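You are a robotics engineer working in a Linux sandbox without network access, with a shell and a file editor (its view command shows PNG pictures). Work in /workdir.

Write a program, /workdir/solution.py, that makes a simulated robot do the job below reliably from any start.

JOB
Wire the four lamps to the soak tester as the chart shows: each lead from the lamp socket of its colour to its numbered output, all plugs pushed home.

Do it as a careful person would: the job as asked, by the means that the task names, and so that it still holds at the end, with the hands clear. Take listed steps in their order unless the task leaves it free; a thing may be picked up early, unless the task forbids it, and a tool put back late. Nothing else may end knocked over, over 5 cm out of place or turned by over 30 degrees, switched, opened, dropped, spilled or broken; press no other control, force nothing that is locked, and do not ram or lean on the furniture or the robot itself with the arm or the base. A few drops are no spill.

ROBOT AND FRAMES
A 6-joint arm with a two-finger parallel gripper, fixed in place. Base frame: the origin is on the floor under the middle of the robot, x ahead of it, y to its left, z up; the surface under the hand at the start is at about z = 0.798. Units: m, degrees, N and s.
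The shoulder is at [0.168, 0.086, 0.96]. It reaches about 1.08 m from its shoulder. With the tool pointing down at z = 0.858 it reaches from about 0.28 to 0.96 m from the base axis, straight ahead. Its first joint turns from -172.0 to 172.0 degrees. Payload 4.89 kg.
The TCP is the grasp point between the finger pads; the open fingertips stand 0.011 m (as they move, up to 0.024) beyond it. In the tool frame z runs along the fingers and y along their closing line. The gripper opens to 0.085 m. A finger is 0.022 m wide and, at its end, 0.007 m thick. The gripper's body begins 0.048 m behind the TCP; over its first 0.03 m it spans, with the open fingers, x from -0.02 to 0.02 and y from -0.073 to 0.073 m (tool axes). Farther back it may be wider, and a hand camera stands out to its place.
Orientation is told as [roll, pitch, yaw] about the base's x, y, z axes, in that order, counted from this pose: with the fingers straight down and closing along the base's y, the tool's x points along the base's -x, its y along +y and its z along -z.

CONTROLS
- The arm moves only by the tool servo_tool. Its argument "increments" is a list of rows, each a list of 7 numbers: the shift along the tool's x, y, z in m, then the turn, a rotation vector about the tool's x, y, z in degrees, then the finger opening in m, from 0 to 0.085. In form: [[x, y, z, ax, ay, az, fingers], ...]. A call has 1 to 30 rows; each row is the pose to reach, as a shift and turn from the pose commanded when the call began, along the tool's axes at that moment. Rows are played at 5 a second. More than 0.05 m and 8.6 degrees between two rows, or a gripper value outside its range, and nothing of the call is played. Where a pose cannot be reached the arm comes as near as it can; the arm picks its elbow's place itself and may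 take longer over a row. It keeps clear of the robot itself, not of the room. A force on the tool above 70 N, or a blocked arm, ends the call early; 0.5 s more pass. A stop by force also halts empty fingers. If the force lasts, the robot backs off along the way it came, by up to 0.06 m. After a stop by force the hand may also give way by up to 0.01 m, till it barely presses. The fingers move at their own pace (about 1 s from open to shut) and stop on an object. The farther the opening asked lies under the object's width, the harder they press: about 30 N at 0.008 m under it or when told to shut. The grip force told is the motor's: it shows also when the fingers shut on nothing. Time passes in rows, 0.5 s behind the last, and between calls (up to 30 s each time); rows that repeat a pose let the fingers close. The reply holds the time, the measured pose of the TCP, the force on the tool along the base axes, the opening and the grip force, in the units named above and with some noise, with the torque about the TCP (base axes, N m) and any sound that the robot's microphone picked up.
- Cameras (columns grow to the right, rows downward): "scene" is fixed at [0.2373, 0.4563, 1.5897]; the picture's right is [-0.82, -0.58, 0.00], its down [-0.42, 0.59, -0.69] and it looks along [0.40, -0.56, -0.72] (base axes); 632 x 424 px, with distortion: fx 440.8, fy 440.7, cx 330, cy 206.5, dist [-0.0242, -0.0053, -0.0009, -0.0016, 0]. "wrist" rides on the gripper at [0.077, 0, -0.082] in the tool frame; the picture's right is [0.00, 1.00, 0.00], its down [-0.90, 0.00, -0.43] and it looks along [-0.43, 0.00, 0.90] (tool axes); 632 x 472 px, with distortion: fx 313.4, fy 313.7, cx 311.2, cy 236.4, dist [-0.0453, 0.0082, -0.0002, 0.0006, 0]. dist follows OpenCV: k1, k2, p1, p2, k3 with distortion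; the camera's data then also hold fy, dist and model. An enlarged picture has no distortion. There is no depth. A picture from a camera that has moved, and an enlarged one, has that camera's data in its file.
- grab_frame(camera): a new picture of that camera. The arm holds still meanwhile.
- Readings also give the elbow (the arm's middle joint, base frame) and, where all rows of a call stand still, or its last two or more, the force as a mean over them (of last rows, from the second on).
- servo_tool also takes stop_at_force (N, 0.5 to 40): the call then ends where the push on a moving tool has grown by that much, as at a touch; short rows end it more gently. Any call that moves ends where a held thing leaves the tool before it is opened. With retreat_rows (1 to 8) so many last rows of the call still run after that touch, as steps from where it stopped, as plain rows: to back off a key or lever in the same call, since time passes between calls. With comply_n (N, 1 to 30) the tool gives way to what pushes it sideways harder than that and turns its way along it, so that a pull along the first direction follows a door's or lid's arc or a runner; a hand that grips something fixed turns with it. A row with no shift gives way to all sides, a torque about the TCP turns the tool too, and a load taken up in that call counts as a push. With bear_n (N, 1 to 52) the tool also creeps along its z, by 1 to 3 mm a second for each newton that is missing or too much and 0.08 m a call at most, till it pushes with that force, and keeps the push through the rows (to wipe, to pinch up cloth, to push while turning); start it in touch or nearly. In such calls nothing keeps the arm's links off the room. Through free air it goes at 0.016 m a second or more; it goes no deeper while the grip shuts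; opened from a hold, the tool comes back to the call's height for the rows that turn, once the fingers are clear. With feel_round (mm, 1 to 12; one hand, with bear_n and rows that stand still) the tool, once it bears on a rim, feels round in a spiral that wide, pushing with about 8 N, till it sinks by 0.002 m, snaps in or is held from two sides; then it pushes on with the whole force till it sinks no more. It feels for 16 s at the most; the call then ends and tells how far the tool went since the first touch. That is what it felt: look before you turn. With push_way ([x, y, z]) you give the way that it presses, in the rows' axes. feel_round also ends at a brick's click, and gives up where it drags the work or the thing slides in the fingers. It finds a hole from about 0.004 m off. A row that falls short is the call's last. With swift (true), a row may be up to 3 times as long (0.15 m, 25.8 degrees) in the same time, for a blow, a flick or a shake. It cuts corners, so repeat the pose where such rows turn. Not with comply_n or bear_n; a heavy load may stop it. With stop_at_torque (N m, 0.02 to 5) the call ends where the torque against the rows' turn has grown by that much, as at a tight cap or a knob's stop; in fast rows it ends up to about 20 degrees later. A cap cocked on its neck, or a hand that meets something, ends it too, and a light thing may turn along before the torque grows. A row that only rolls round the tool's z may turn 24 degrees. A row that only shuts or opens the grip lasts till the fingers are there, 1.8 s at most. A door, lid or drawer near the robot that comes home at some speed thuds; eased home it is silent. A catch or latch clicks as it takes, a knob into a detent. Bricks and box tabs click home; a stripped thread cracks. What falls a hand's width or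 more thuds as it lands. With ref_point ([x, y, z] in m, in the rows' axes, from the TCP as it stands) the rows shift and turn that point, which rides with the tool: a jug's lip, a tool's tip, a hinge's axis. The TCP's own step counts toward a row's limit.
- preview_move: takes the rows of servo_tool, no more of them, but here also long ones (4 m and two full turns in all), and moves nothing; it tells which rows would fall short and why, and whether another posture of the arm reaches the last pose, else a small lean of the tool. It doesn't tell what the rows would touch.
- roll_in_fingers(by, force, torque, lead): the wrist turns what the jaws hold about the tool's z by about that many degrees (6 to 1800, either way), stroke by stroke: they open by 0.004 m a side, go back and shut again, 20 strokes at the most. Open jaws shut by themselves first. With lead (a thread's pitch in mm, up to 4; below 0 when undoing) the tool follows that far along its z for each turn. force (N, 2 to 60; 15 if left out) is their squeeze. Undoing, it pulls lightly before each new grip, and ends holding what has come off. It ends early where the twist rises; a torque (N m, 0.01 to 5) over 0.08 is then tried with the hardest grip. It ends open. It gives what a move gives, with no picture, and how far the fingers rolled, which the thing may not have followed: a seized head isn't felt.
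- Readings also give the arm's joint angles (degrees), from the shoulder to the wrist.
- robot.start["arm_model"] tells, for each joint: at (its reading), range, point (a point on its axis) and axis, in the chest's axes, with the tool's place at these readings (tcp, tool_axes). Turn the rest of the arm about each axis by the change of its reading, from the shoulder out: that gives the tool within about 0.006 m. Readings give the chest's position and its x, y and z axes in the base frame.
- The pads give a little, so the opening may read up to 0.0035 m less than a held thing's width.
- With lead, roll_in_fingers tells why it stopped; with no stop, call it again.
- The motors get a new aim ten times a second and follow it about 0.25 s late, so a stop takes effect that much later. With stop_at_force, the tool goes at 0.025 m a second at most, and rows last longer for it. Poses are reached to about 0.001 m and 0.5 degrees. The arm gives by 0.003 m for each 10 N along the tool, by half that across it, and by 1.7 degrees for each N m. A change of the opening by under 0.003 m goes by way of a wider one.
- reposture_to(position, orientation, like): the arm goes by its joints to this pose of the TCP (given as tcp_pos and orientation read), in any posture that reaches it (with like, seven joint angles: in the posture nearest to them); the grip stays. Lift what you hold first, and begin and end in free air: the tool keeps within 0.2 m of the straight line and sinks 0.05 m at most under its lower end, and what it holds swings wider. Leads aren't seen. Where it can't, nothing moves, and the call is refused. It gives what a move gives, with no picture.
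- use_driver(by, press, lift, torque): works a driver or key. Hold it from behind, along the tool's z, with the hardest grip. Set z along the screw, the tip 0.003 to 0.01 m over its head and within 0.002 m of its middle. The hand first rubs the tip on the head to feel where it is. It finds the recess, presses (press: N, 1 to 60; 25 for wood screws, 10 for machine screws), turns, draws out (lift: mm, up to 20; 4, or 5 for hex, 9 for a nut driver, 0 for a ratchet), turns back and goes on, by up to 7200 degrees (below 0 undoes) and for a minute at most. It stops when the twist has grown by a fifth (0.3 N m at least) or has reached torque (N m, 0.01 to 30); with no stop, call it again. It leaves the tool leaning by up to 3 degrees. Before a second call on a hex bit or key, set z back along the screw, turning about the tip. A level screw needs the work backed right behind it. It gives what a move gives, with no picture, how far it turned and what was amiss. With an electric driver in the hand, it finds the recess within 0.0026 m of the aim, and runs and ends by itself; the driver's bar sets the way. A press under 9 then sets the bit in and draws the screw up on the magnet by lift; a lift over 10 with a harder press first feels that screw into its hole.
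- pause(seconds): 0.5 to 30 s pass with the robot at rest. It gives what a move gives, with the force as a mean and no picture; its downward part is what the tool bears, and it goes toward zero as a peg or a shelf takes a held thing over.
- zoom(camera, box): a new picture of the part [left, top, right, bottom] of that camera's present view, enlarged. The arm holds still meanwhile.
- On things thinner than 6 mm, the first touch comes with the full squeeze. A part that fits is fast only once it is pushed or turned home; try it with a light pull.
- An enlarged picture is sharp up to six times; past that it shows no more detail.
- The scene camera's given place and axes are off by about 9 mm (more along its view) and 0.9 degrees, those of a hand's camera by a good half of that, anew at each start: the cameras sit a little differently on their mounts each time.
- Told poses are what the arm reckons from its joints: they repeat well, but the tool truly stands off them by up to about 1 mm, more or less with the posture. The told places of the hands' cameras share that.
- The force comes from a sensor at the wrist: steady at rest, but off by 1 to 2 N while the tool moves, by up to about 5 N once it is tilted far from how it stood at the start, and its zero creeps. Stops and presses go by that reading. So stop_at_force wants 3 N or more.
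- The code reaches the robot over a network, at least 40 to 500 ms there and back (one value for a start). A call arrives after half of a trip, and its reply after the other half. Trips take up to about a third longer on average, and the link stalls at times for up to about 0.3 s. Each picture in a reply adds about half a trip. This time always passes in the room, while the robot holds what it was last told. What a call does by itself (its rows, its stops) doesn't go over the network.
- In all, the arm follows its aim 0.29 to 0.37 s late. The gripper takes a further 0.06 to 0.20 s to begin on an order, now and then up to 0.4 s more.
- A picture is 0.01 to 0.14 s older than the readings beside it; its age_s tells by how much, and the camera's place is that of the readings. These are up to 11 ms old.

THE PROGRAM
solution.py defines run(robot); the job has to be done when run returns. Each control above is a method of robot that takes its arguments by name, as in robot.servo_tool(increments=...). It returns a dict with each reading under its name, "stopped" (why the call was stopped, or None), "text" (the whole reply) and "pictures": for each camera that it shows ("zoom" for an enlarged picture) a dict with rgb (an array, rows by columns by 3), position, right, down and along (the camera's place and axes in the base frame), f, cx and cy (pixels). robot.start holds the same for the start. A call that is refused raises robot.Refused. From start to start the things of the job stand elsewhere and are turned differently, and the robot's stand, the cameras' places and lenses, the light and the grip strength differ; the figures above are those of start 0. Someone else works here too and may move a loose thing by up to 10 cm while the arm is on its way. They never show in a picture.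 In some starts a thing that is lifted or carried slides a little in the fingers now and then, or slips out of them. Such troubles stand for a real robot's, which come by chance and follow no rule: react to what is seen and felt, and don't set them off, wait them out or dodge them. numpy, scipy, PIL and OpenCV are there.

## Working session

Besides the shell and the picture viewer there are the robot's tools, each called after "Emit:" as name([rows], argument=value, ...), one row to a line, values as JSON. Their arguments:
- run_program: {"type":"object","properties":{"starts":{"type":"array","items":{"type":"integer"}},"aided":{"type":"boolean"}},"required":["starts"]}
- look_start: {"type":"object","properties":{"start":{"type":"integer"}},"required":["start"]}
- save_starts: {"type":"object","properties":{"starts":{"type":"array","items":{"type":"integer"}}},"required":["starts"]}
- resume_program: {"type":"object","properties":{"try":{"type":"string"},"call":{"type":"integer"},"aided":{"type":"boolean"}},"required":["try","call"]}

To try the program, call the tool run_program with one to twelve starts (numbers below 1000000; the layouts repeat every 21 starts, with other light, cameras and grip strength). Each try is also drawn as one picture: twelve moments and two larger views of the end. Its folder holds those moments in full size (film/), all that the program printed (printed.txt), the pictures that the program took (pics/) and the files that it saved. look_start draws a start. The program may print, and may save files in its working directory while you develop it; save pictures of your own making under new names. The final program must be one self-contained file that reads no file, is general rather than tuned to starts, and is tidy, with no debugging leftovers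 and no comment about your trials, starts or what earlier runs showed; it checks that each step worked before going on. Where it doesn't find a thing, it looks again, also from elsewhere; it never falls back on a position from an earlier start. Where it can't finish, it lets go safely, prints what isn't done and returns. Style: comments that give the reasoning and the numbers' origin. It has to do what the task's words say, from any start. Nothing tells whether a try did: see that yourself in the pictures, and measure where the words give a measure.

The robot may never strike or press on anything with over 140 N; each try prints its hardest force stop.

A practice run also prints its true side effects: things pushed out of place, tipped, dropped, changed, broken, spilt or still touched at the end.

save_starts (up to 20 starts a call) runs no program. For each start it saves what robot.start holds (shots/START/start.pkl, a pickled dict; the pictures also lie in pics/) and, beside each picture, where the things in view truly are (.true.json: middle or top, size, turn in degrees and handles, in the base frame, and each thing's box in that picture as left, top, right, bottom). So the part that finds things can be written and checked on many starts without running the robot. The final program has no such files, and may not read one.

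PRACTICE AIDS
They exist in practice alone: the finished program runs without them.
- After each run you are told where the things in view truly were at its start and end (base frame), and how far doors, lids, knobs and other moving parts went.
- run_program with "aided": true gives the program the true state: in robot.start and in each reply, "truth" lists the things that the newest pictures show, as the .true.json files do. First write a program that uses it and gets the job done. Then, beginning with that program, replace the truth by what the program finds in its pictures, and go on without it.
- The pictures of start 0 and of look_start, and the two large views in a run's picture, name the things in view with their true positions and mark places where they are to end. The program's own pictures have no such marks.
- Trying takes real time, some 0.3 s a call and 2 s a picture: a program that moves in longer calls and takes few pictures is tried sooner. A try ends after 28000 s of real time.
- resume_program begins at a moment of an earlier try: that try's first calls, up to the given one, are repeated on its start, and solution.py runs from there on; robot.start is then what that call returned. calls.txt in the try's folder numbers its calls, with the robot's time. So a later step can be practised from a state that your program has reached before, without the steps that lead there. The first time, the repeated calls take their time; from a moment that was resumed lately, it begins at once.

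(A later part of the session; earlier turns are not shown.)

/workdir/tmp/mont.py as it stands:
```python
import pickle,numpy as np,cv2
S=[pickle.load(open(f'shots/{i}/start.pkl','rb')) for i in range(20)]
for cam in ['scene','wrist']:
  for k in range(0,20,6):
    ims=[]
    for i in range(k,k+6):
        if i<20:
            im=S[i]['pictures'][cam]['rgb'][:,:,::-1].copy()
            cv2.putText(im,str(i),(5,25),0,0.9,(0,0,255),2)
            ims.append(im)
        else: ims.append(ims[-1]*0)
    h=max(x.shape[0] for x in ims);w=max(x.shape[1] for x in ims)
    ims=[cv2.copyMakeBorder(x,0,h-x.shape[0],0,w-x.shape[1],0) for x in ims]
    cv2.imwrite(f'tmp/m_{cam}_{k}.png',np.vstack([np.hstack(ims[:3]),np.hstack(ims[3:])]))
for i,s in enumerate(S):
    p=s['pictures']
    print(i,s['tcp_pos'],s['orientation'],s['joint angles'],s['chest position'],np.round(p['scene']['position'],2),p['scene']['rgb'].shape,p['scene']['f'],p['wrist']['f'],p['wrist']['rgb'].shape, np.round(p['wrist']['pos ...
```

```bash
cd /workdir && cat src/f_plan.py src/g_job.py
```

```text
# ---------------------------------------------------------------- planning

# A plug lies flat and goes in upright, so it is gripped at a slant, from behind.  The
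# fingers stay behind its front face, and the camera stays clear of the bench both ways.
SLANT, BITE, OPEN = 42.0, 0.0068, 0.028
BACK_OFF = 0.04  # the last look at a plug is taken this far back along the fingers


class Grip:
    """A way to hold a plug.  `back` points from its axis to the camera's side; `bite` is how
    far the fingertips reach past the axis.  With `skew` the closing fingers turn the plug."""

    def __init__(self, plug, back, slant=SLANT, bite=BITE, skew=0.0):
        self.opening = OPEN + 0.0005 * abs(skew)
        pin = turn(back * skew) @ plug.pin
        self.plug = Plug(plug.along(-0.005) + 0.005 * pin, pin)
        cos, sin = np.cos(np.radians(slant)), np.sin(np.radians(slant))
        x, z = pin * sin + back * cos, pin * cos - back * sin
        self.r = np.c_[x, np.cross(z, x), z]
        corner = self.plug.along(PLUG_HALF - 0.003 - 2 * FINGER_HALF * sin) - back * bite
        self.p = corner - self.r @ [-FINGER_HALF, 0, TIP_Z]
        self.held = self.plug.seen_from(self.p, self.r)
        self.cost = 0.0

    def backed(self, distance):
        return self.p - distance * self.r[:, 2], self.r


# Ways to grip as (cost, roll about the plug, slant, bite, skew), the firmest first.
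GRIPS = sorted((abs(roll) / 12 + abs(slant - SLANT) / 6 + (BITE - bite) * 700 + abs(skew) / 9,
                roll, slant, bite, skew)
               for roll in (0, -7, 7, *range(-165, -14, 15), *range(15, 181, 15))
               for slant in (SLANT, 45, 48, 36, 30, 24)
               for bite in (BITE, 0.0058, 0.0048, 0.0038, 0.0028)
               for skew in ((0, -10, 10, -20, 20, -30, 30) if abs(roll) < 10 else (0,)))


def upright(held, heading):
    """Tool axes that point the held plug down, with the fingers along the heading."""
    across = unit(UP - held.pin[2] * held.pin)
    return np.c_[-UP, heading, np.cross(-UP, heading)] @ np.array([held.pin, across, np.cross(held.pin, across)])


class Bench:
    """What stands on the bench, and the moves that keep clear of it."""

    def __init__(self, arm, fixture, chart=None):
        self.arm, self.fixture, self.chart = arm, fixture, chart
        self.seated = set()  # sockets that hold a plug

    def plug_in(self, socket):
        return Plug(self.fixture.sockets[socket] + PLUG_HALF * UP, -UP)

    def gap(self, p, r, opening, q=None, plugs=(), besides=None):
        """The least distance of the hand, and with q of the wrist too, from the things."""
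        balls = hand_balls(round(opening, 3))
        centres, radii = p + balls[:, :3] @ r.T, balls[:, 3]
        if q is not None:
            wrist = self.arm.model.balls(q)
            centres, radii = np.vstack([centres, wrist[:, :3]]), np.r_[radii, wrist[:, 3]]
        distance = self.fixture.distance(centres)
        if self.chart is not None:  # its place is known to a centimetre
            distance = np.minimum(distance, self.chart.distance(centres) - 0.012)
        for plug in [*plugs, *(self.plug_in(s) for s in self.seated - {besides})]:
            distance = np.minimum(distance, segment_distance(centres, plug.along(0.01), plug.along(-0.018)) - PLUG_R)
        return float((distance - radii).min())

    def among_leads(self, p, r):
        """Whether the hand is down where the arches of plugged leads stand."""
        balls = hand_balls(OPEN)
        x, y, z = self.fixture.local(p + balls[:, :3] @ r.T).T
        return any(np.any((np.hypot(x - SOCKETS[s, 0], y - SOCKETS[s, 1]) < 0.06 + balls[:, 3])
                          & (z < 0.11 + balls[:, 3])) for s in self.seated)

    def passable(self, stations, start, q, margin, point=np.zeros(3), besides=None):
        """The last pose and joint angles of a path, or None if it is blocked or out of reach."""
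        poses = self.arm.rows(stations, point, start=start)
        joints = self.arm.joints_along(poses, q)
        if joints is None:
            return None
        for (p, r), q in zip(poses, joints):
            if self.gap(p, r, self.arm.opening, q, besides=besides) < margin:
                return None
        return poses[-1], q

    def route(self, p, r):
        """Stations to a pose with an empty hand: up, across and down."""
        arm = self.arm
        here = (arm.aim_p, arm.aim_r)
        for mind_leads in (True, False):
            for height in (0.06, 0.11, 0.16, 0.22):
                for inward in (0.0, 0.06):  # far out, the arm cannot rise without drawing in
                    ends = []
                    for place, rot in (here, (p, r)):
                        rise = max(0.0, self.fixture.pose[2] + height - place[2])
                        ends.append((place + rise * UP + min(inward, rise) * level(arm.model.points[0] - place), rot))
                    risen = arm.joints_along(arm.rows(ends[:1]))
                    across = risen and arm.swing(*ends[1], start=ends[0], q=risen[-1])
                    if not across or not self.passable(across, ends[0], risen[-1], 0.01):
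                        continue
                    if mind_leads and any(self.among_leads(*pose) for pose in arm.rows(across, start=ends[0])):
                        continue
                    stations = [ends[0], *across, (p, r)]
                    if self.passable(stations, here, arm.q, min(0.003, self.gap(*here, arm.opening) - 0.001)):
                        return stations
        return None

    def plugging_axes(self, held, socket):
        """Tool axes for pushing the held plug into a socket, or None.  At a lamp socket the
        hand leans over the lamps.  At the tester it leans along the row, towards the outputs
        that are still free, so that the cord can trail off sideways to the lamps."""
        for degrees in (0, -12, 12, -25, 25, -40, 40) if socket < 8 else (-68, -60, -76, -50, -84, -40, -25, 0):
            r = upright(held, self.fixture.heading(degrees))
            p = self.fixture.sockets[socket] - PIN * UP - r @ held.tip
            q = self.arm.model.solve(p, r)
            if (q is not None and self.gap(p, r, OPEN, q, besides=socket) > 0.001
                    and self.arm.model.follow(q, p - 0.06 * r[:, 2], r) is not None):
                return r
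        return None

    def grips(self, plug, socket, plugs=(), cords=np.zeros((0, 3)), besides=None):
        """The grips on a plug that can be made and suit the socket, the best first.
        `plugs` and the points on `cords` are things that the fingers must not land on."""
        top = UP - plug.pin[2] * plug.pin
        top = unit(top) if np.linalg.norm(top) > 0.2 else unit(np.cross(plug.pin, self.fixture.y))
        cords = cords[np.linalg.norm(cords - plug.centre, axis=1) < 0.04]
        suits, reached = {}, {}
        for cost, roll, slant, bite, skew in GRIPS:
            if abs(roll) > 50 and abs(plug.pin[2]) < 0.5:
                continue
            grip = Grip(plug, turn(plug.pin * roll) @ top, slant, bite, skew)
            if not (reached.get((roll, slant, skew), True) and suits.get((slant, bite), True)):
                continue
            x, y, z = ((cords - grip.p) @ grip.r).T
            if np.any((np.abs(x) < FINGER_HALF + CORD_R) & (z < TIP_Z + CORD_R)
                      & (np.abs(y) < grip.opening / 2 + 0.0085)):
                continue
            # 1.4 mm at the round model of a fingertip is 0.6 mm at its true corner.
            if any(self.gap(*grip.backed(d), grip.opening, None, plugs, besides) < 0.0014
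                   for d in (0.0, 0.012, 0.025, BACK_OFF)):
                continue
            grip.q = self.arm.model.solve(grip.p, grip.r)
            reached[roll, slant, skew] = (
                grip.q is not None and self.gap(grip.p, grip.r, grip.opening, grip.q, plugs, besides) > 0
                and self.arm.joints_along([grip.backed(BACK_OFF), (grip.p + 0.03 * UP, grip.r)], grip.q) is not None)
            if (slant, bite) not in suits:
                suits[slant, bite] = self.plugging_axes(grip.held, socket) is not None
            if reached[roll, slant, skew] and suits[slant, bite]:
                grip.cost = cost
                yield grip


# ---------------------------------------------------------------- the job

class Job:
    """Each lead goes into the tester first.  On the way there its other end is laid
    on top of a lamp, where it is then picked up for the lamp's socket."""

    # Height of a carried plug over the sockets: the lead hangs 0.24 m down from it.
    CARRY_Z = 0.30

    def __init__(self, robot):
        self.arm = Arm(robot)
        self.camera = Camera(robot, self.arm)
        self.start = robot.start
        self.bench = self.fixture = None
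        self.wiring = {}   # tester socket -> lamp socket
        self.held = None   # the gripped plug, in tool axes

    # ---- getting about

    def travel(self, p, r):
        stations = self.bench.route(p, r)
        if stations is None:
            raise Trouble("no clear way to the next place")
        self.arm.move(stations, rest=1)

    def aim(self, target, heading, slant, distance):
        """Point the camera at a place, from as near the wanted side as the arm allows."""
        for turned, steeper in ((0, 0), (25, 0), (-25, 0), (0, 12), (0, -12), (50, 0), (-50, 0)):
            stations = self.bench.route(*self.camera.pose_for(
                target, self.fixture.heading(heading + turned), slant + steeper, distance))
            if stations is not None:
                return self.arm.move(stations, rest=1)
        raise Trouble("no clear way to a viewpoint")

    def withdraw(self):
        """Open, and draw the fingers back along themselves so that they hook no cord."""
        arm = self.arm
        arm.grip(max(OPEN, arm.opening))
        self.held = None
        for distance in (0.08, 0.05, 0.025):
            stations = [(arm.aim_p - distance * arm.aim_r[:, 2], arm.aim_r)]
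            if arm.joints_along(arm.rows(stations)) is not None:
                return arm.move(stations, step=0.025)

    # ---- finding the fixture and reading the chart

    def sight_fixture(self):
        """The fixture's rough place, from the first pictures or from a look round."""
        arm, height = self.arm, 0.798  # the height that the task gives
        scene = self.start["pictures"]["scene"]
        views = [self.camera.look(), View(scene, colour_cast(scene))]
        fixture = max((find_fixture(view, height) for view in views), key=lambda found: found[1])[0]
        shoulder = arm.model.points[0]
        for bearing in (0, -45, -90, 0, 45, 90):
            if fixture is not None:
                return fixture
            heading = turn(UP * bearing)[:, 0]
            target = np.r_[(shoulder + 0.55 * heading)[:2], height]
            stations = arm.swing(*self.camera.pose_for(target, heading, 20, 0.5))
            if stations is not None:
                arm.move(stations, rest=1)
                fixture = find_fixture(self.camera.look(), height)[0]
        raise Trouble("the lamp board is not in sight")

    def place(self, fixture):
        self.fixture = self.bench.fixture = fixture

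    def survey(self):
        """Measure the fixture's place and the camera's mounting error, and read the chart."""
        self.arm.opening = 0.0  # shut fingers hide least
        self.fixture = self.sight_fixture()
        self.bench = self.bench or Bench(self.arm, self.fixture)
        self.place(self.fixture)
        # A part of the row can be mistaken for its neighbour, so all eight rings must show.
        for slant in (12, 28, 40):
            self.aim(self.fixture.at([0.04, 0, 0]), 0, slant, 0.42)
            views = [self.camera.look()]
            fixture, rings = find_fixture(views[0], self.fixture.pose[2])
            if fixture is not None:
                self.place(fixture)
            if rings == 8:
                break
        else:
            raise Trouble("the row of lamp sockets is not all in sight")
        for heading, slant, distance in ((-90, 12, 0.42), (0, 45, 0.36)):
            self.aim(self.fixture.at([0.06, 0, 0]), heading, slant, distance)
            views.append(self.camera.look())
        fixture, self.camera.mount_error, misfit = calibrate(views, self.fixture, self.camera.mount_error)
        if misfit > 0.5:
            raise Trouble("the pictures of the sockets disagree")
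        self.place(fixture)
        self.read(views[-1])

    def read(self, plate_view):
        for heading, slant in ((0, 38), (0, 28), (-20, 35), (20, 35)):
            middle = self.fixture.at([0.21, -0.04, 0.03])
            self.aim(middle, heading, slant, 0.46)
            chart_view = self.camera.zoom(middle, 0.21)
            for plate in (plate_view, chart_view):
                try:
                    self.bench.chart, outputs = read_chart(chart_view, plate, self.fixture)
                except Trouble as trouble:
                    print(f"Reading the chart: {trouble}.")
                    continue
                self.wiring = {output: lamp for lamp, output in enumerate(outputs)}
                return
        raise Trouble("the chart cannot be read")

    # ---- picking up

    def loose_things(self, view, colour):
        """The loose plugs of a colour in a picture, all loose plugs, and the cords."""
        seated = [self.bench.plug_in(socket) for socket in self.bench.seated]
        found = {c: [settle(plug, view, self.fixture) for plug in find_plugs(view, c, self.fixture, seated)]
                 for c in COLOURS}
        plugs = found["orange"] + found["blue"]
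        return found[colour], plugs, cord_points(view, self.fixture, plugs + seated)

    def best_grip(self, plug, socket, plugs, cords):
        others = [other for other in plugs if np.linalg.norm(other.centre - plug.centre) > 0.012]
        return next(self.bench.grips(plug, socket, others, cords), None)

    def pick(self, grip, colour, socket, side_view=None):
        """Look again from just before the grip, in case the plug was moved, and take it."""
        arm = self.arm
        arm.opening = grip.opening
        self.travel(*grip.backed(BACK_OFF))
        for _ in range(3):
            view = self.camera.zoom(grip.plug.centre, 0.04)
            mine, plugs, cords = self.loose_things(view, colour)
            plug = min(mine, key=lambda p: np.linalg.norm(p.centre - grip.plug.centre), default=None)
            if plug is None or np.linalg.norm(plug.centre - grip.plug.centre) > 0.025:
                raise Trouble(f"the {colour} plug is not where it was")
            if side_view is not None:
                both = fit_plug([view, side_view], colour, plug, reach=0.004)
                plug = both if both.support > 0.7 else plug
            last, grip = grip, self.best_grip(plug, socket, plugs, cords)
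            if grip is None:
                raise Trouble(f"there is no room for the fingers at the {colour} plug")
            arm.opening = grip.opening
            arm.move([(*grip.backed(0.02), 0.02)], rest=1)
            if np.linalg.norm(grip.plug.centre - last.plug.centre) < 0.012:
                break
        self.take(grip)

    def take(self, grip):
        """Go in along the fingers and shut them; the hand stands just behind the grip."""
        arm = self.arm
        free, sag = arm.force, arm.aim_p - arm.p
        arm.move([(grip.p + sag, grip.r)], step=0.008, rest=2)
        if np.linalg.norm(arm.force - free) > 7:
            raise Trouble("the fingers landed on something")
        p, r = arm.p, arm.r
        arm.grip(0.0)
        if not self.has_plug():
            raise Trouble(f"the fingers shut to {arm.width * 1000:.1f} mm, which is no plug")
        # The fingers centre the plug and line it up, so only its place in their plane counts.
        held = grip.plug.seen_from(p, r)
        self.held = Plug(held.centre * [1, 0, 1], held.pin * [1, 0, 1])

    def has_plug(self):
        return abs(self.arm.width - 2 * PLUG_R + 0.0005) < 0.0022

    def fetch(self, colour, socket):
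        """Take a loose lead by one of its plugs."""
        side = 1 if colour == "orange" else -1
        self.arm.opening = 0.0
        self.aim(self.fixture.at([0, side * 0.36, TABLE_Z]), side * 90, 18, 0.35)
        mine, plugs, cords = self.loose_things(self.camera.look(), colour)
        grips = [grip for grip in (self.best_grip(plug, socket, plugs, cords) for plug in mine) if grip]
        if not grips:
            raise Trouble(f"no {colour} plug can be gripped")
        # The nearest lead goes first, so that no lead is dragged across another.
        self.pick(min(grips, key=lambda grip: grip.cost + 15 * abs(self.fixture.local(grip.plug.centre)[1])),
                  colour, socket)

    # ---- laying the free end

    def landing(self, socket, tries):
        """Where on a lamp the free end should lie: amid a flat strip, as far out as the
        cord reaches, and best such that the cord passes between the plugs in the lamp row."""
        options = []
        for strip in STRIP_Y:
            aside = strip - SOCKETS[socket, 1]
            if abs(aside) < 0.13:
                x = SOCKETS[socket, 0] - np.sqrt(0.218 ** 2 - aside ** 2)
                crossing = strip - aside * x / (x - SOCKETS[socket, 0])
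                room = min([abs(crossing - SOCKETS[s, 1]) for s in self.bench.seated if s < 8] + [0.03])
                options.append((abs(aside - 0.05) - 3 * room, x, strip))
        _, x, strip = sorted(options)[tries % len(options)]
        return self.fixture.at([x, strip, STRIP_Z + PLUG_R])

    def lay(self, colour, socket, target):
        """Lift the lead clear, let its free end down on the target, and go on to the socket."""
        arm, fixture, centre = self.arm, self.fixture, self.held.centre
        final = self.bench.plugging_axes(self.held, socket)
        if final is None:
            raise Trouble("the plug sits badly in the fingers")
        onward = level(fixture.sockets[socket] - target)

        def leaning(degrees):  # the plug's back leans towards the free end
            return turn(np.cross(onward, UP) * degrees) @ final

        # The cord leaves the hand backwards and past the fingers, so the free end hangs aside.
        hang = -0.044 * onward + 0.03 * level(final[:, 2]) - 0.216 * UP
        above = np.r_[(target - hang)[:2], fixture.pose[2] + self.CARRY_Z]
        lean = self.hoist(above, leaning)
        hang = self.hanging(colour, hang)
        down = target + (PLUG_HALF + PIN - PLUG_R) * UP - hang
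        mouth = fixture.sockets[socket]
        arm.move([(np.r_[down[:2], above[2]], leaning(lean), 0.008), (down, leaning(lean)),
                  (down + 0.08 * onward - 0.055 * UP, leaning(lean)),
                  (mouth + 0.11 * UP - 0.02 * onward, leaning(lean / 2)),
                  (mouth + 0.06 * UP, final)], centre, step=0.02)

    def hoist(self, above, leaning):
        """Raise the held lead until it hangs free, then take it across to a place."""
        arm, fixture, centre = self.arm, self.fixture, self.held.centre
        start = (arm.aim_p + 0.03 * UP, arm.aim_r)
        q = arm.joints_along([start])
        x, y, _ = fixture.local(arm.aim_p)
        for lean in (35, 25, 15) if q else ():
            r = leaning(lean)
            for inward in (0.0, 0.5, 1.0):  # it must hang before it comes to the board's edge
                top = fixture.at([-0.06, y - inward * (y - np.clip(y, -0.29, 0.29)), self.CARRY_Z])
                rising = arm.swing(top - r @ centre, r, start, q[0])
                risen = rising and self.bench.passable(rising, start, q[0], 0.003)
                across = [(above - r @ centre, r)]
                if risen and self.bench.passable(across, *risen, 0.003):
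                    arm.move([(*start, 0.015), *rising, (*across[0], 0.025)], step=0.03, rest=5)
                    return lean
        raise Trouble("no clear way to lift the lead")

    def hanging(self, colour, hang):
        """Where the free plug hangs, from the held one; `hang` if it is not to be seen."""
        held = self.held.placed(self.arm.p, self.arm.r).centre
        view = self.camera.zoom(held + hang, 0.07)
        seated = [self.bench.plug_in(socket) for socket in self.bench.seated]
        for pixel, _ in sorted(thick_spots(view, colour), key=lambda spot: -spot[1]):
            ray = view.rays(pixel)[0]
            if not in_line(view, ray, seated):
                plug = plug_at(view, colour, np.array([view.p + ray * (held[2] + hang[2] - view.p[2]) / ray[2]]))
                if plug is not None and plug.pin[2] < -0.6 and np.linalg.norm(plug.centre - held - hang) < 0.06:
                    plug = fit_plug([view], colour, plug, slack=(0.02, 15.0))
                    return plug.centre - held
        return hang

    # ---- plugging in

    def look_at_held(self, colour):
        """Measure the plug in the fingers, where it may have slid or turned."""
        arm = self.arm
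        guess = self.held.placed(arm.p, arm.r)
        view = self.camera.zoom(guess.along(0.008), 0.028)
        plug = fit_plug([view], colour, guess, reach=0.004, slack=(0.003, 8.0))
        return view, plug

    def plug_in(self, colour, socket):
        arm, mouth = self.arm, self.fixture.sockets[socket]
        r = self.bench.plugging_axes(self.held, socket)
        if r is None:
            raise Trouble("the plug sits badly in the fingers")
        arm.move([(mouth + 0.015 * UP, r)], self.held.tip, step=0.015, rest=2)
        view, plug = self.look_at_held(colour)
        ring = find_ring(view, socket, mouth, 0.003)
        log("hover", (plug.centre - self.held.placed(arm.p, arm.r).centre) @ np.c_[level(r[:, 2]), r[:, 1], UP] * 1e3,
            np.degrees(plug.pin @ np.c_[level(r[:, 2]), r[:, 1]]), plug.support,
            None if ring is None else (ring - mouth) @ np.c_[level(r[:, 2]), r[:, 1]] * 1e3)
        sag = arm.aim_p + arm.aim_r @ self.held.tip - self.held.placed(arm.p, arm.r).tip

        def push(aim, depth, step=0.003):
            poses = arm.rows([(aim + sag - depth * UP, r)], self.held.tip, step)
            if not arm.play(poses + poses[-1:] * 2) and not self.has_plug():
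                raise Trouble(f"the plug left the fingers: {arm.stopped}")
            log("push", round(depth * 1e3, 1), (self.held.placed(arm.p, arm.r).tip - mouth) * 1e3, arm.force - free, arm.stopped, arm.width)
            return mouth[2] - self.held.placed(arm.p, arm.r).tip[2]

        free = arm.force
        along, aside = level(r[:, 2]), r[:, 1]
        for a, b in ((0, 0), (2, 0), (-2, 0), (0, 2), (0, -2), (4, 0), (-4, 0)):
            aim = mouth + (a * along + b * aside) * 1e-3
            arm.move([(arm.aim_p + arm.aim_r @ self.held.tip + (0.008 * UP if a or b else 0), r), (aim + sag + 0.003 * UP, r)], self.held.tip, step=0.008)
            if push(aim, 0.0045) > 0.0022:
                break
        else:
            raise Trouble("the pin does not find the socket")
        push(aim, 0.0155)
        view, plug = self.look_at_held(colour)
        log("home", (plug.centre - self.bench.plug_in(socket).centre) @ np.c_[along, aside, UP] * 1e3, plug.support)
        if PULL and socket in (15, 6):
            for depth in (11, 10, 9, 8, 7, 6, 5, 4, 3, 1, -1, 2, 4, 6, 8, 9, 10, 11, 12, 13, 14, 15.5):
                push(aim, depth * 1e-3)
        push(aim, 0.0105)
        self.bench.seated.add(socket)
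        self.withdraw()

    def take_free_end(self, colour, output, target):
        self.aim(target, -80, 48, 0.2)
        view = self.camera.zoom(target, 0.09)
        mine, plugs, cords = self.loose_things(view, colour)
        mine = [plug for plug in mine if plug.centre[2] > self.fixture.pose[2] - 0.02]
        if not mine:
            raise Trouble("the free end is not on the lamps")
        plug = min(mine, key=lambda p: np.linalg.norm(p.centre - target))
        log("landed", (plug.centre - target) @ self.fixture.r * 1e3, plug.pin @ self.fixture.r)
        grip = self.best_grip(plug, self.wiring[output], plugs, cords)
        if grip is None:
            raise Trouble("the free end cannot be gripped")
        self.pick(grip, colour, self.wiring[output], view)

    def carry_to_lamp(self, output):
        arm, lamp = self.arm, self.wiring[output]
        r = self.bench.plugging_axes(self.held, lamp)
        if r is None:
            raise Trouble("the plug sits badly in the fingers")
        here, mouth = self.held.placed(arm.aim_p, arm.aim_r).centre, self.fixture.sockets[lamp]
        slack = here + 0.03 * UP + 0.015 * level(self.fixture.sockets[output] - here)
        top = mouth + 0.11 * UP - 0.03 * self.fixture.x
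        arm.move([(slack, arm.aim_r, 0.015), (top, r), (mouth + 0.07 * UP, r)], self.held.centre, step=0.025)

    def wire(self, output):
        lamp = self.wiring[output]
        colour = COLOURS[lamp % 2]
        target = self.landing(output, 0)
        self.fetch(colour, output)
        self.lay(colour, output, target)
        self.plug_in(colour, output)
        self.take_free_end(colour, output, target)
        self.carry_to_lamp(output)
        self.plug_in(colour, lamp)


def run(robot):
    job = Job(robot)
    job.survey()
    for output in sorted(job.wiring, reverse=True)[:LEADS]:
        try:
            job.wire(output)
        except Trouble as trouble:
            print("TROUBLE", output, trouble)
            job.withdraw()
        job.aim(job.fixture.sockets[output] - 0.04 * job.fixture.x, 0, 35, 0.33)
        job.camera.zoom(job.fixture.sockets[output] - 0.04 * job.fixture.x, 0.13)
```

```bash
cd /workdir && cat src/e_chart.py dev/lib.py dev/debug.py dev/conf.py dev/build.sh dev/e7.py dev/mont.py; ls runs runs/010*
```

```text
# ---------------------------------------------------------------- the chart

class Chart:
    """The wiring chart: an A3 card that stands on the table and leans back.  Its
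    axes run to the right and up the card from the middle of its lower edge."""

    WIDTH, TALL, SLOPE = 0.42, 0.297, 56.0
    # Middles of its coloured fields, triangulated: lamp A orange, lamp A blue, lamp B ...
    FIELDS = np.array([[u, 0.188 - 0.0413 * row, 0] for row in range(4) for u in (-0.027, 0.130)])

    def __init__(self, fixture, pose):
        self.origin = fixture.at([pose[0], pose[1], TABLE_Z])
        back = fixture.heading(pose[2])
        right = np.cross(back, UP)
        up = turn(right * self.SLOPE) @ back
        self.r = np.c_[right, up, np.cross(right, up)]

    def at(self, local):
        return self.origin + local @ self.r.T

    def distance(self, points):
        """Distance from the card and the room behind it."""
        u, v, front = np.moveaxis((points - self.origin) @ self.r, -1, 0)
        return np.linalg.norm(np.maximum([np.abs(u) - self.WIDTH / 2, v - self.TALL, front], 0), axis=0)


def find_chart(view, fixture):
    """The chart, and the rays to the middles of its eight fields."""
    pixels = np.zeros((8, 2))
    for first, colour in enumerate(COLOURS):
        shapes, _ = cv2.findContours(view.mask(colour, 0.7), cv2.RETR_EXTERNAL, cv2.CHAIN_APPROX_SIMPLE)
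        fields = [cv2.moments(cv2.convexHull(shape)) for shape in shapes
                  if cv2.contourArea(shape) > max(150, 0.8 * cv2.contourArea(cv2.convexHull(shape)))]
        fields = sorted(fields, key=lambda m: -m["m00"])[:4]
        if len(fields) < 4:
            raise Trouble("the chart's fields are not all in view")
        middles = np.array([[m["m10"] / m["m00"], m["m01"] / m["m00"]] for m in fields])
        pixels[first::2] = middles[np.argsort(-view.rays(middles)[:, 2])]
    fit = least_squares(lambda pose: (view.project(Chart(fixture, pose).at(Chart.FIELDS)) - pixels).ravel(),
                        [0.17, 0.0, 0.0], x_scale=[0.01, 0.01, 3.0])
    chart = Chart(fixture, fit.x)
    if np.abs(fit.fun).max() > 0.012 * view.scale(chart.origin):  # under a third of a row
        raise Trouble("the coloured fields in view do not form the chart")
    return chart, view.rays(pixels)


def figure(view, centre, right, up, half_width, half_height):
    """A flat patch of the world as seen from straight ahead, two pixels to the millimetre."""
    u, v = np.meshgrid(np.arange(-half_width, half_width, 5e-4), np.arange(half_height, -half_height, -5e-4))
    patch = view.sample("grey", centre + u[..., None] * right + v[..., None] * up, 0.0)
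    return cv2.GaussianBlur(patch.astype(np.float32), (0, 0), 1.2)


def read_chart(chart_view, plate_view, fixture):
    """The chart, and for each lamp socket the tester's socket that it names.  The chart's
    white figures are matched with the black ones on the plate behind the outputs."""
    chart, rays = find_chart(chart_view, fixture)
    right, up, normal = chart.r.T
    middles = chart_view.p + rays * ((chart.origin - chart_view.p) @ normal / (rays @ normal))[:, None]
    numbers = [figure(plate_view, fixture.at([0.108, y, 0.026]), -fixture.y, UP, 0.022, 0.023) for y in COLUMN_Y]
    match = np.zeros((8, 8))
    for size in (0.8, 0.87, 0.94, 1.01):  # the chart's figures are about a tenth smaller
        for lamp, middle in enumerate(middles):
            written = -figure(chart_view, middle, right * size, up * size, 0.015, 0.0165)
            match[lamp] = np.maximum(match[lamp], [cv2.matchTemplate(number, written, cv2.TM_CCOEFF_NORMED).max()
                                                   for number in numbers])
    _, outputs = linear_sum_assignment(-match)
    if match[range(8), outputs].min() < 0.7 or (match.argmax(1) != outputs).sum() > 1:
        raise Trouble("the chart's figures are not clear")
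    return chart, [8 + int(output) for output in outputs]
import pickle,time,json,glob,sys,os
for f in sorted(glob.glob('/workdir/src/*.py')): exec(compile(open(f).read(),f,'exec'))
np.set_printoptions(precision=4,suppress=True,linewidth=170)
sys.path.insert(0,'/workdir/dev')
from mont import mont
def L(f): return pickle.load(open(f,'rb'))
def LP(f):
    P=json.load(open(f[:-4]+'.json')); P['rgb']=cv2.imread(f[:-4]+'.png')[:,:,::-1]; return P
def draw(im,view,plug,c=(0,255,0),s=1):
    pts=outline(plug,view.p)[0]
    for u in (view.project(pts)+.5)*s-.5: cv2.circle(im,(int(u[0]*16),int(u[1]*16)),10,c,-1,cv2.LINE_AA,4)
    u=(view.project(plug.tip)+.5)*s-.5; cv2.circle(im,(int(u[0]),int(u[1])),2,(0,0,255),-1)
def bgr(v): return np.ascontiguousarray(np.clip(v.rgb[:,:,::-1],0,255)).astype(np.uint8)
def SV(i,cam):
    P=L(f'shots/{i}/start.pkl')['pictures'][cam]; return View(P,colour_cast(P))
import re
class Run:
    def __init__(s,d):
        s.d='/workdir/runs/'+d if not d.startswith('/') else d
        l=[x for x in open(s.d+'/printed.txt') if ' CAL ' in x][-1]
        a=[np.array(eval(x)) for x in re.findall(r'\[[^\[\]]*,[^\[\]]*\]',l)]
        s.fx=Fixture(a[0]); s.me=a[1]; s.cast=a[2]
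        s.files=sorted(glob.glob(s.d+'/pics/*.png'),key=lambda f:(int(os.path.basename(f).split('_')[0]),f))[2:]
    def p(s,n):
        "n-th picture the program took (1-based, as in the log)"
        return View(LP(s.files[n-1]),s.cast,s.me)


# ======== development tracing (not part of the final program)
import time as _time
np.set_printoptions(precision=3, suppress=True, linewidth=200)
_S = {"t": 0.0, "pics": 0, "calls": 0, "job": None, "t0": _time.time()}
def log(*a):
    print(f"[{_S['t']:.0f}s c{_S['calls']} p{_S['pics']}]", *[round(x, 4) if isinstance(x, float) else x for x in a], flush=True)
class _Robot:
    def __init__(self, robot): self._r = robot; self.start = robot.start; self.Refused = robot.Refused
    def __getattr__(self, name):
        def call(**kw):
            reply = getattr(self._r, name)(**kw)
            _S["calls"] += 1; _S["t"] = reply.get("time_s", _S["t"]); _S["pics"] += len(reply.get("pictures") or {})
            if reply.get("stopped"): log("STOP", reply["stopped"])
            if "out of reach" in reply["text"]: log("REACH", reply["text"][:300])
            for line in reply["text"].splitlines():
                if any(w in line for w in ("sound", "click", "thud", "heard")): log("SOUND", line[:200])
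            return reply
        return call
def _show(x):
    f = _S["job"].fixture
    if isinstance(x, Grip): return f"Grip(c={f.local(x.plug.centre)} pin={x.plug.pin @ f.r} cost={x.cost:.1f} held={x.held.centre*1e3} {np.degrees(np.arccos(x.held.pin[2])):.0f})"
    if isinstance(x, Plug): return f"Plug(c={f.local(x.centre)} pin={x.pin @ f.r} s={x.support:.2f})"
    if isinstance(x, np.ndarray) and x.size > 9 or isinstance(x, View) or callable(x): return "."
    if isinstance(x, (list, tuple)): return "[" + " ".join(_show(y) for y in x) + "]"
    return str(x)
def _trace(name, result=False):
    inner = getattr(Job, name)
    def outer(self, *a, **k):
        _S["job"] = self
        if not result: log(">", name, *[_show(x) for x in a])
        out = inner(self, *a, **k)
        if result: log("<", name, _show(out))
        return out
    setattr(Job, name, outer)
for _n in TRACE_IN: _trace(_n)
for _n in TRACE_OUT: _trace(_n, True)
_read = Job.read
def _read2(self, v):
    log("CAL", list(np.round(self.fixture.pose, 5).tolist()), list(np.round(self.camera.mount_error, 5).tolist()), self.camera.cast.tolist())
    _read(self, v)
    log("CHART", self.wiring, self.fixture.local(self.bench.chart.origin), np.degrees(np.arcsin(self.bench.chart.r[:, 0] @ self.fixture.x)))
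Job.read = _read2
_run = run
def run(robot):
    try: _run(_Robot(robot))
    finally: log("END real", round(_time.time() - _S["t0"]))


TRACE_IN = ["wire", "pick", "take", "lay", "plug_in"]
TRACE_OUT = ["hanging", "hoist"]
PULL = True
LEADS = 2
#!/bin/bash
cd /workdir
if [ "$1" = clean ]; then cat src/*.py > solution.py; else cat src/*.py dev/conf.py dev/debug.py > solution.py; fi
python3 -c "compile(open('solution.py').read(),'s','exec')" && wc -l solution.py


def run(robot):
    job = Job(robot); _S["job"] = job
    job.survey(); arm, fx, bench = job.arm, job.fixture, job.bench
    S = View(robot.start["pictures"]["scene"])
    def snap(X, half, name):
        u, v = S.project(X); hv = half * 424 / 632; u = np.clip(u, half, 632 - half); v = np.clip(v, hv, 424 - hv)
        r = robot.zoom(camera="scene", box=[int(x) for x in (u - half, v - hv, u + half, v + hv)])
        held = job.held.placed(arm.p, arm.r).centre
        free = [t for t in r["truth"] if "plug" in t["name"] and t["centre"][2] > 0.76 and np.linalg.norm(t["centre"] - held) > 0.02]
        log(name, "held", fx.local(held), [(fx.local(t["centre"]), (t["yaw"] - 90 - fx.pose[3]) % 180 + 90 * 0, t["tilt"]) for t in free])
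        return (np.array(free[0]["centre"]) - held) if free else None
    T = 11; mouth = fx.sockets[T]
    job.fetch("orange", T)
    c = job.held.centre
    final = bench.plugging_axes(job.held, T); h = level(final[:, 2]); log("h", h @ fx.r)
    def lean_to(d, deg): return turn(np.cross(UP, d) * deg) @ final
    for name, d, deg, x, y, over, far in [("B straight", h, 42, -0.125, 0.035, 0, 0.09), ("B S", h, 42, -0.09, -0.085, 75, 0.09),
                                     ("B C", h, 42, -0.095, 0.085, -70, 0.11), ("A", -fx.x, 35, -0.125, 0.035, 0, 0.09),
                                     ("B straight", h, 42, -0.135, 0.035, 10, 0.12), ("B S", h, 42, -0.09, -0.085, 50, 0.09)]:
        log("=====", name, x, y, over)
        target = fx.at([x, y, STRIP_Z + PLUG_R]); R = lean_to(d, deg)
        hang = 0.045 * d - 0.216 * UP
        above = np.r_[(target - hang)[:2], fx.pose[2] + 0.30]
        job.hoist(above, lambda t: R)
        got = snap(above - 0.14 * UP, 100, "hang"); hang = hang if got is None else got
        log("true hang", hang @ fx.r)
        if name[0] == "B": job.hanging("orange", 0.045 * d - 0.216 * UP)
        down = target + 0.0155 * UP - hang; onward = fx.heading(over)
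        mid = target + far * onward + 0.19 * UP + 0.5 * (down - target) * [1, 1, 0]
        arm.move([(np.r_[down[:2], above[2]], R, 0.008), (down, R), (mid, R)], c, step=0.02, rest=2)
        snap(target + 0.08 * UP + 0.06 * fx.x, 100, "tipped")
        arm.move([(mouth + 0.12 * UP - 0.02 * fx.x, lean_to(d, deg / 2)), (mouth + 0.06 * UP, final), (mouth + 0.026 * UP, final)], c, step=0.02, rest=2)
        snap(target + 0.03 * UP + 0.09 * fx.x, 85, "final")
        log("target", fx.local(target))
        arm.move([(mouth + 0.12 * UP - 0.03 * fx.x, final)], c, step=0.03)
import sys,cv2,numpy as np,pickle
def load(f):
    if f.endswith('.pkl'): return pickle.load(open(f,'rb'))['rgb'][:,:,::-1].copy()
    return cv2.imread(f)
def mont(ims,out,cols=3,labels=None,scale=1):
    if labels:
        for im,l in zip(ims,labels): cv2.putText(im,l,(5,20),0,0.6,(0,0,255),2)
    h=max(x.shape[0] for x in ims);w=max(x.shape[1] for x in ims)
    ims=[cv2.copyMakeBorder(x,0,h-x.shape[0],0,w-x.shape[1],0) for x in ims]
    while len(ims)%cols: ims.append(ims[0]*0)
    M=np.vstack([np.hstack(ims[i:i+cols]) for i in range(0,len(ims),cols)])
    if scale!=1: M=cv2.resize(M,None,fx=scale,fy=scale,interpolation=cv2.INTER_AREA)
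    cv2.imwrite(out,M)
if __name__=='__main__':
    cols=int(sys.argv[1]); sc=float(sys.argv[2]); fs=sys.argv[3:]
    mont([load(f) for f in fs],'/workdir/tmp/m.png',cols,[f.split('/')[-1][:-4] for f in fs],sc)
runs:
002_start1
003_start0
004_start0
005_start0
006_start0
007_start0
008_start0
009_start0
009_start3
010_start0
010_start1
010_start4
010_start6

runs/010_start0:
calls.txt
film
film.png
pics
printed.txt
solution.py

runs/010_start1:
calls.txt
film
film.png
pics
printed.txt
solution.py

runs/010_start4:
calls.txt
film
film.png
pics
printed.txt
solution.py

runs/010_start6:
calls.txt
film
film.png
pics
printed.txt
solution.py
```

View /workdir/start0/pics/000_scene.png

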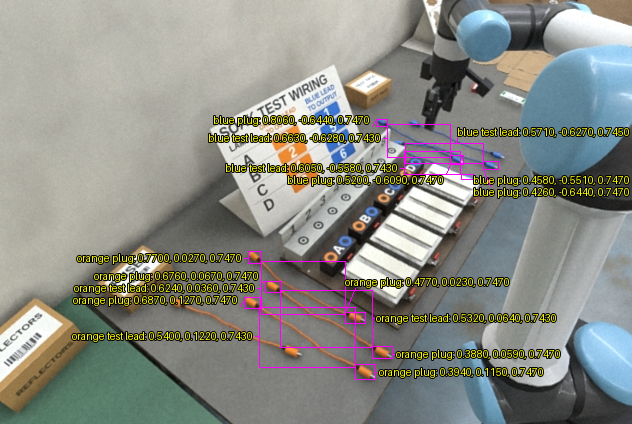

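View /workdir/runs/009_start3/film.png

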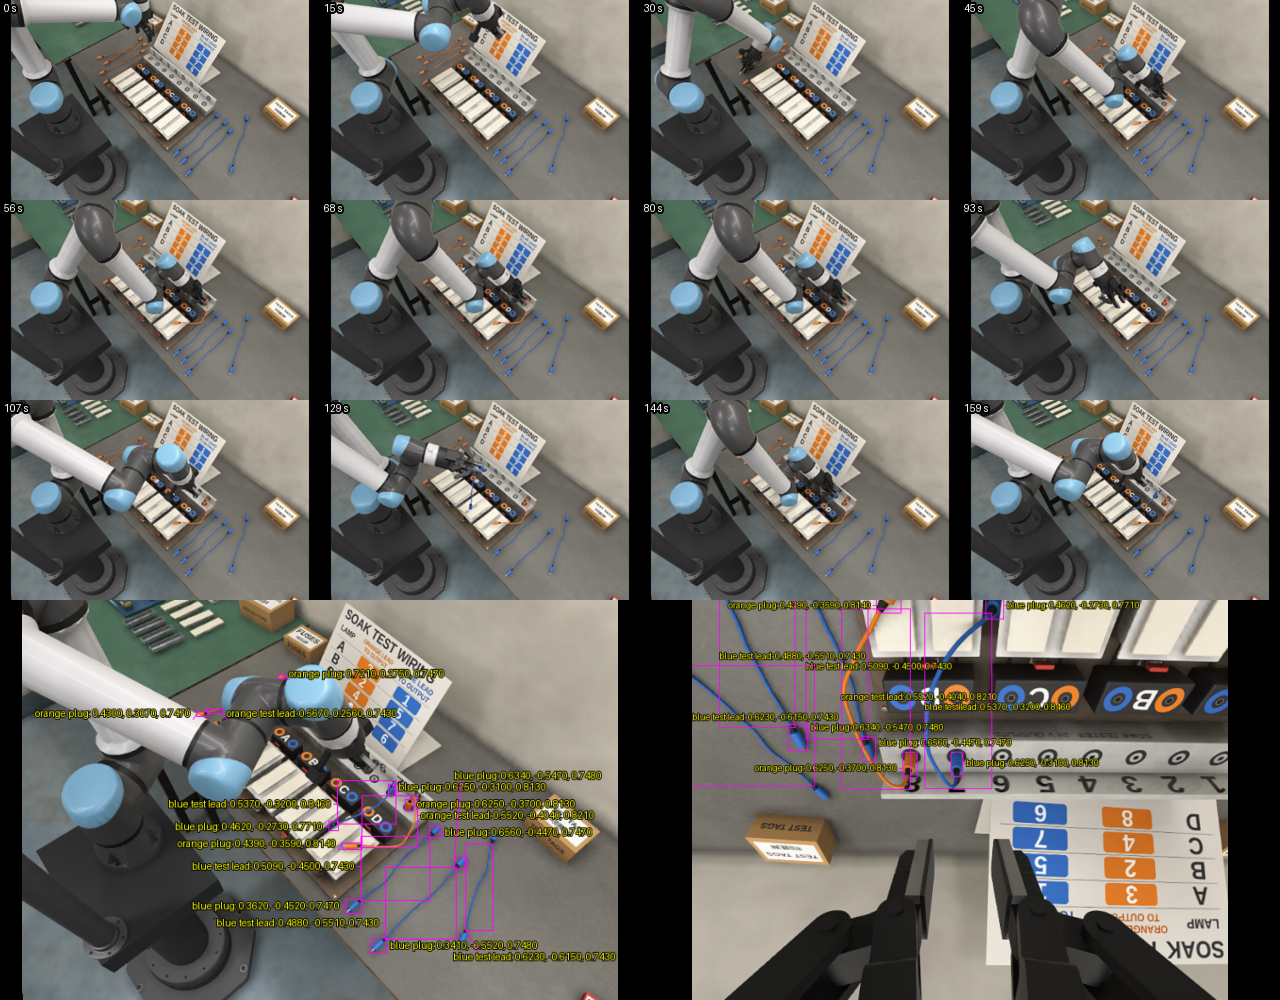

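```bash
cd /workdir && cut -c1-220 runs/009_start3/printed.txt | grep -v push | head -60; ls runs/009_start3/pics | grep png
```

```text
[12s c7 p4] CAL [0.54573, -0.15954, 0.79577, -0.05886] [-0.00345, -0.0007, 0.00142, 0.21776, 0.11951, -0.07937] [1.055672526359558, 1.0080944299697876, 0.9370997548103333]
[15s c9 p5] CHART {10: 0, 8: 1, 9: 2, 12: 3, 11: 4, 14: 5, 15: 6, 13: 7} [ 0.184  0.124 -0.056] -4.3654
[15s c9 p5] > wire 15
[19s c11 p6] > pick Grip(c=[-0.174  0.353 -0.049] pin=[-0.998  0.063  0.   ] cost=0.0 held=[-2.788 -0.    22.658] 42) orange 15
[26s c14 p7] > take Grip(c=[-0.172  0.352 -0.049] pin=[-0.998  0.061  0.   ] cost=0.0 held=[-2.788 -0.    22.658] 42)
[30s c16 p7] > lay orange 15 [ 0.415 -0.314  0.814]
[40s c18 p7] < hoist 35
[40s c19 p8] < hanging [-0.028 -0.015 -0.216]
[45s c20 p8] > plug_in orange 15
[47s c22 p9] hover [ 5.618  0.731 -1.847] [-23.597  -0.944] 0.5692 None
[53s c25 p9] SOUND heard: snap
[53s c26 p10] home [ 2.419  0.94  -0.701] 0.4018
[66s c35 p10] SOUND heard: pop
[83s c46 p10] SOUND heard: snap
[93s c53 p11] landed [ 28.573 -55.064  -7.456] [-0.858  0.461 -0.227]
[93s c53 p11] > pick Grip(c=[-0.102 -0.209  0.011] pin=[-0.767  0.608 -0.203] cost=4.5 held=[-5.76  -0.    25.335] 42) orange 6 .
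[99s c56 p12] > take Grip(c=[-0.106 -0.199  0.014] pin=[-0.932  0.353 -0.08 ] cost=3.5 held=[-3.531  0.    23.327] 42)
TROUBLE 15 the fingers landed on something
[107s c61 p13] > wire 14
[112s c63 p14] > pick Grip(c=[ 0.107 -0.34  -0.049] pin=[1.    0.003 0.   ] cost=0.0 held=[-2.788  0.    22.658] 42) blue 14
[119s c66 p15] > take Grip(c=[ 0.106 -0.34  -0.049] pin=[1.    0.001 0.   ] cost=0.0 held=[-2.788 -0.    22.658] 42)
[122s c68 p15] > lay blue 14 [ 0.418 -0.244  0.814]
[131s c70 p15] < hoist 35
[131s c71 p16] < hanging [-0.027 -0.013 -0.216]
[137s c72 p16] > plug_in blue 14
[138s c74 p17] hover [ 6.34   0.806 -1.551] [-24.012  -0.758] 0.5707 None
[144s c77 p17] SOUND heard: snap
[144s c78 p18] home [-3.811  1.123 -0.59 ] 0.3222
TROUBLE 14 the free end is not on the lamps
[158s c87 p20] END real 235
000_scene.png
000_wrist.png
001_wrist.png
003_wrist.png
006_wrist.png
008_wrist.png
011_zoom.png
013_wrist.png
016_zoom.png
024_zoom.png
028_zoom.png
033_zoom.png
067_zoom.png
069_zoom.png
077_zoom.png
079_wrist.png
082_zoom.png
089_zoom.png
093_zoom.png
098_zoom.png
103_zoom.png
108_zoom.png
```

```bash
cd /workdir && python3 dev/mont.py 3 0.8 runs/009_start3/pics/{028,033,098,103}_zoom.png $(ls runs/009_start0/pics/*.png | sed -n '14p;15p'); ls runs/009_start0/pics/*.png | head -20
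```

```text
runs/009_start0/pics/000_scene.png
runs/009_start0/pics/000_wrist.png
runs/009_start0/pics/001_wrist.png
runs/009_start0/pics/003_wrist.png
runs/009_start0/pics/006_wrist.png
runs/009_start0/pics/008_wrist.png
runs/009_start0/pics/011_zoom.png
runs/009_start0/pics/013_wrist.png
runs/009_start0/pics/016_zoom.png
runs/009_start0/pics/021_zoom.png
runs/009_start0/pics/023_wrist.png
runs/009_start0/pics/026_zoom.png
runs/009_start0/pics/034_zoom.png
runs/009_start0/pics/038_zoom.png
runs/009_start0/pics/043_zoom.png
runs/009_start0/pics/049_zoom.png
runs/009_start0/pics/055_zoom.png
```

View /workdir/tmp/m.png

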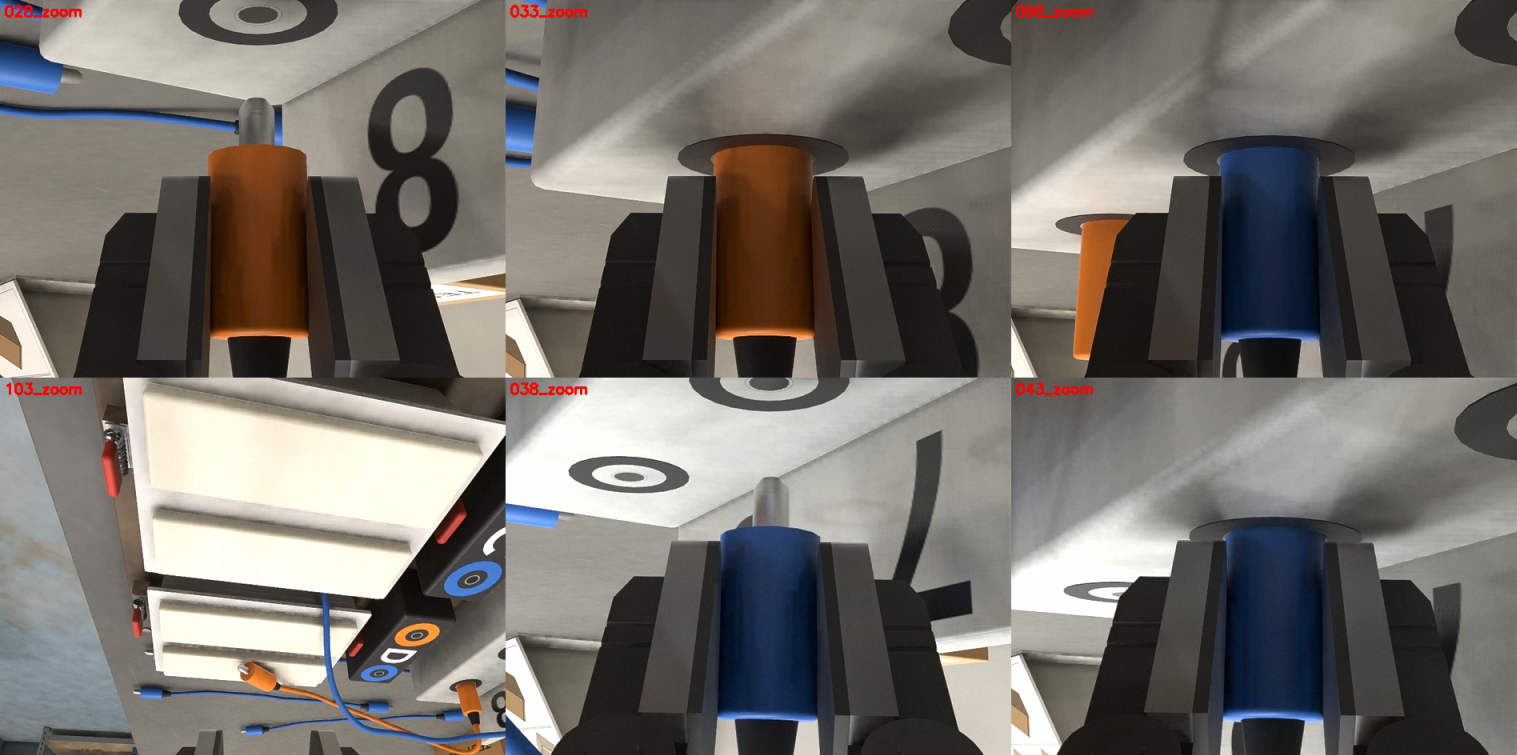

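```bash
cd /workdir && cat runs/009_start3/pics/028_zoom.json; echo; cat runs/009_start3/pics/001_wrist.json; echo; sed -n 1,12p runs/009_start3/calls.txt | cut -c1-300; grep -n "hover\|home" runs/009_start0/printed.txt | cut -c1-200; nproc; free -g
```

```text
{"position": [0.5614, -0.2573, 0.862], "right": [0.8678, 0.4968, -0.0021], "down": [0.1899, -0.3278, 0.9255], "along": [0.4591, -0.8036, -0.3788], "f": 1079.6, "cx": 294.0, "cy": 66.9, "age_s": 0.02}
{"position": [0.4885, 0.0148, 1.1045], "right": [0.0003, 1.0, -0.0003], "down": [0.903, -0.0001, 0.4297], "along": [0.4297, -0.0005, -0.903], "f": 313.4, "cx": 311.2, "cy": 236.4, "fy": 313.7, "dist": [-0.0453, 0.0082, -0.0002, 0.0006, 0], "model": "radial", "age_s": 0.019}
1 0.2 s grab_frame
2 3.8 s servo_tool
3 4.0 s grab_frame
4 7.8 s servo_tool
5 8.1 s grab_frame
6 12.0 s servo_tool
7 12.2 s grab_frame
8 14.8 s servo_tool
9 15.0 s zoom
10 18.9 s servo_tool
11 19.1 s grab_frame
12 24.4 s servo_tool
13:[62s c30 p12] hover [ 5.189  0.138 -0.457] [-21.811  -0.742] 0.5528 None
17:[68s c34 p13] home [ 5.737 -0.107 -1.837] 0.4829
2
               total        used        free      shared  buff/cache   available
Mem:               3           0           3           0           0           3
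Swap:              0           0           0
```

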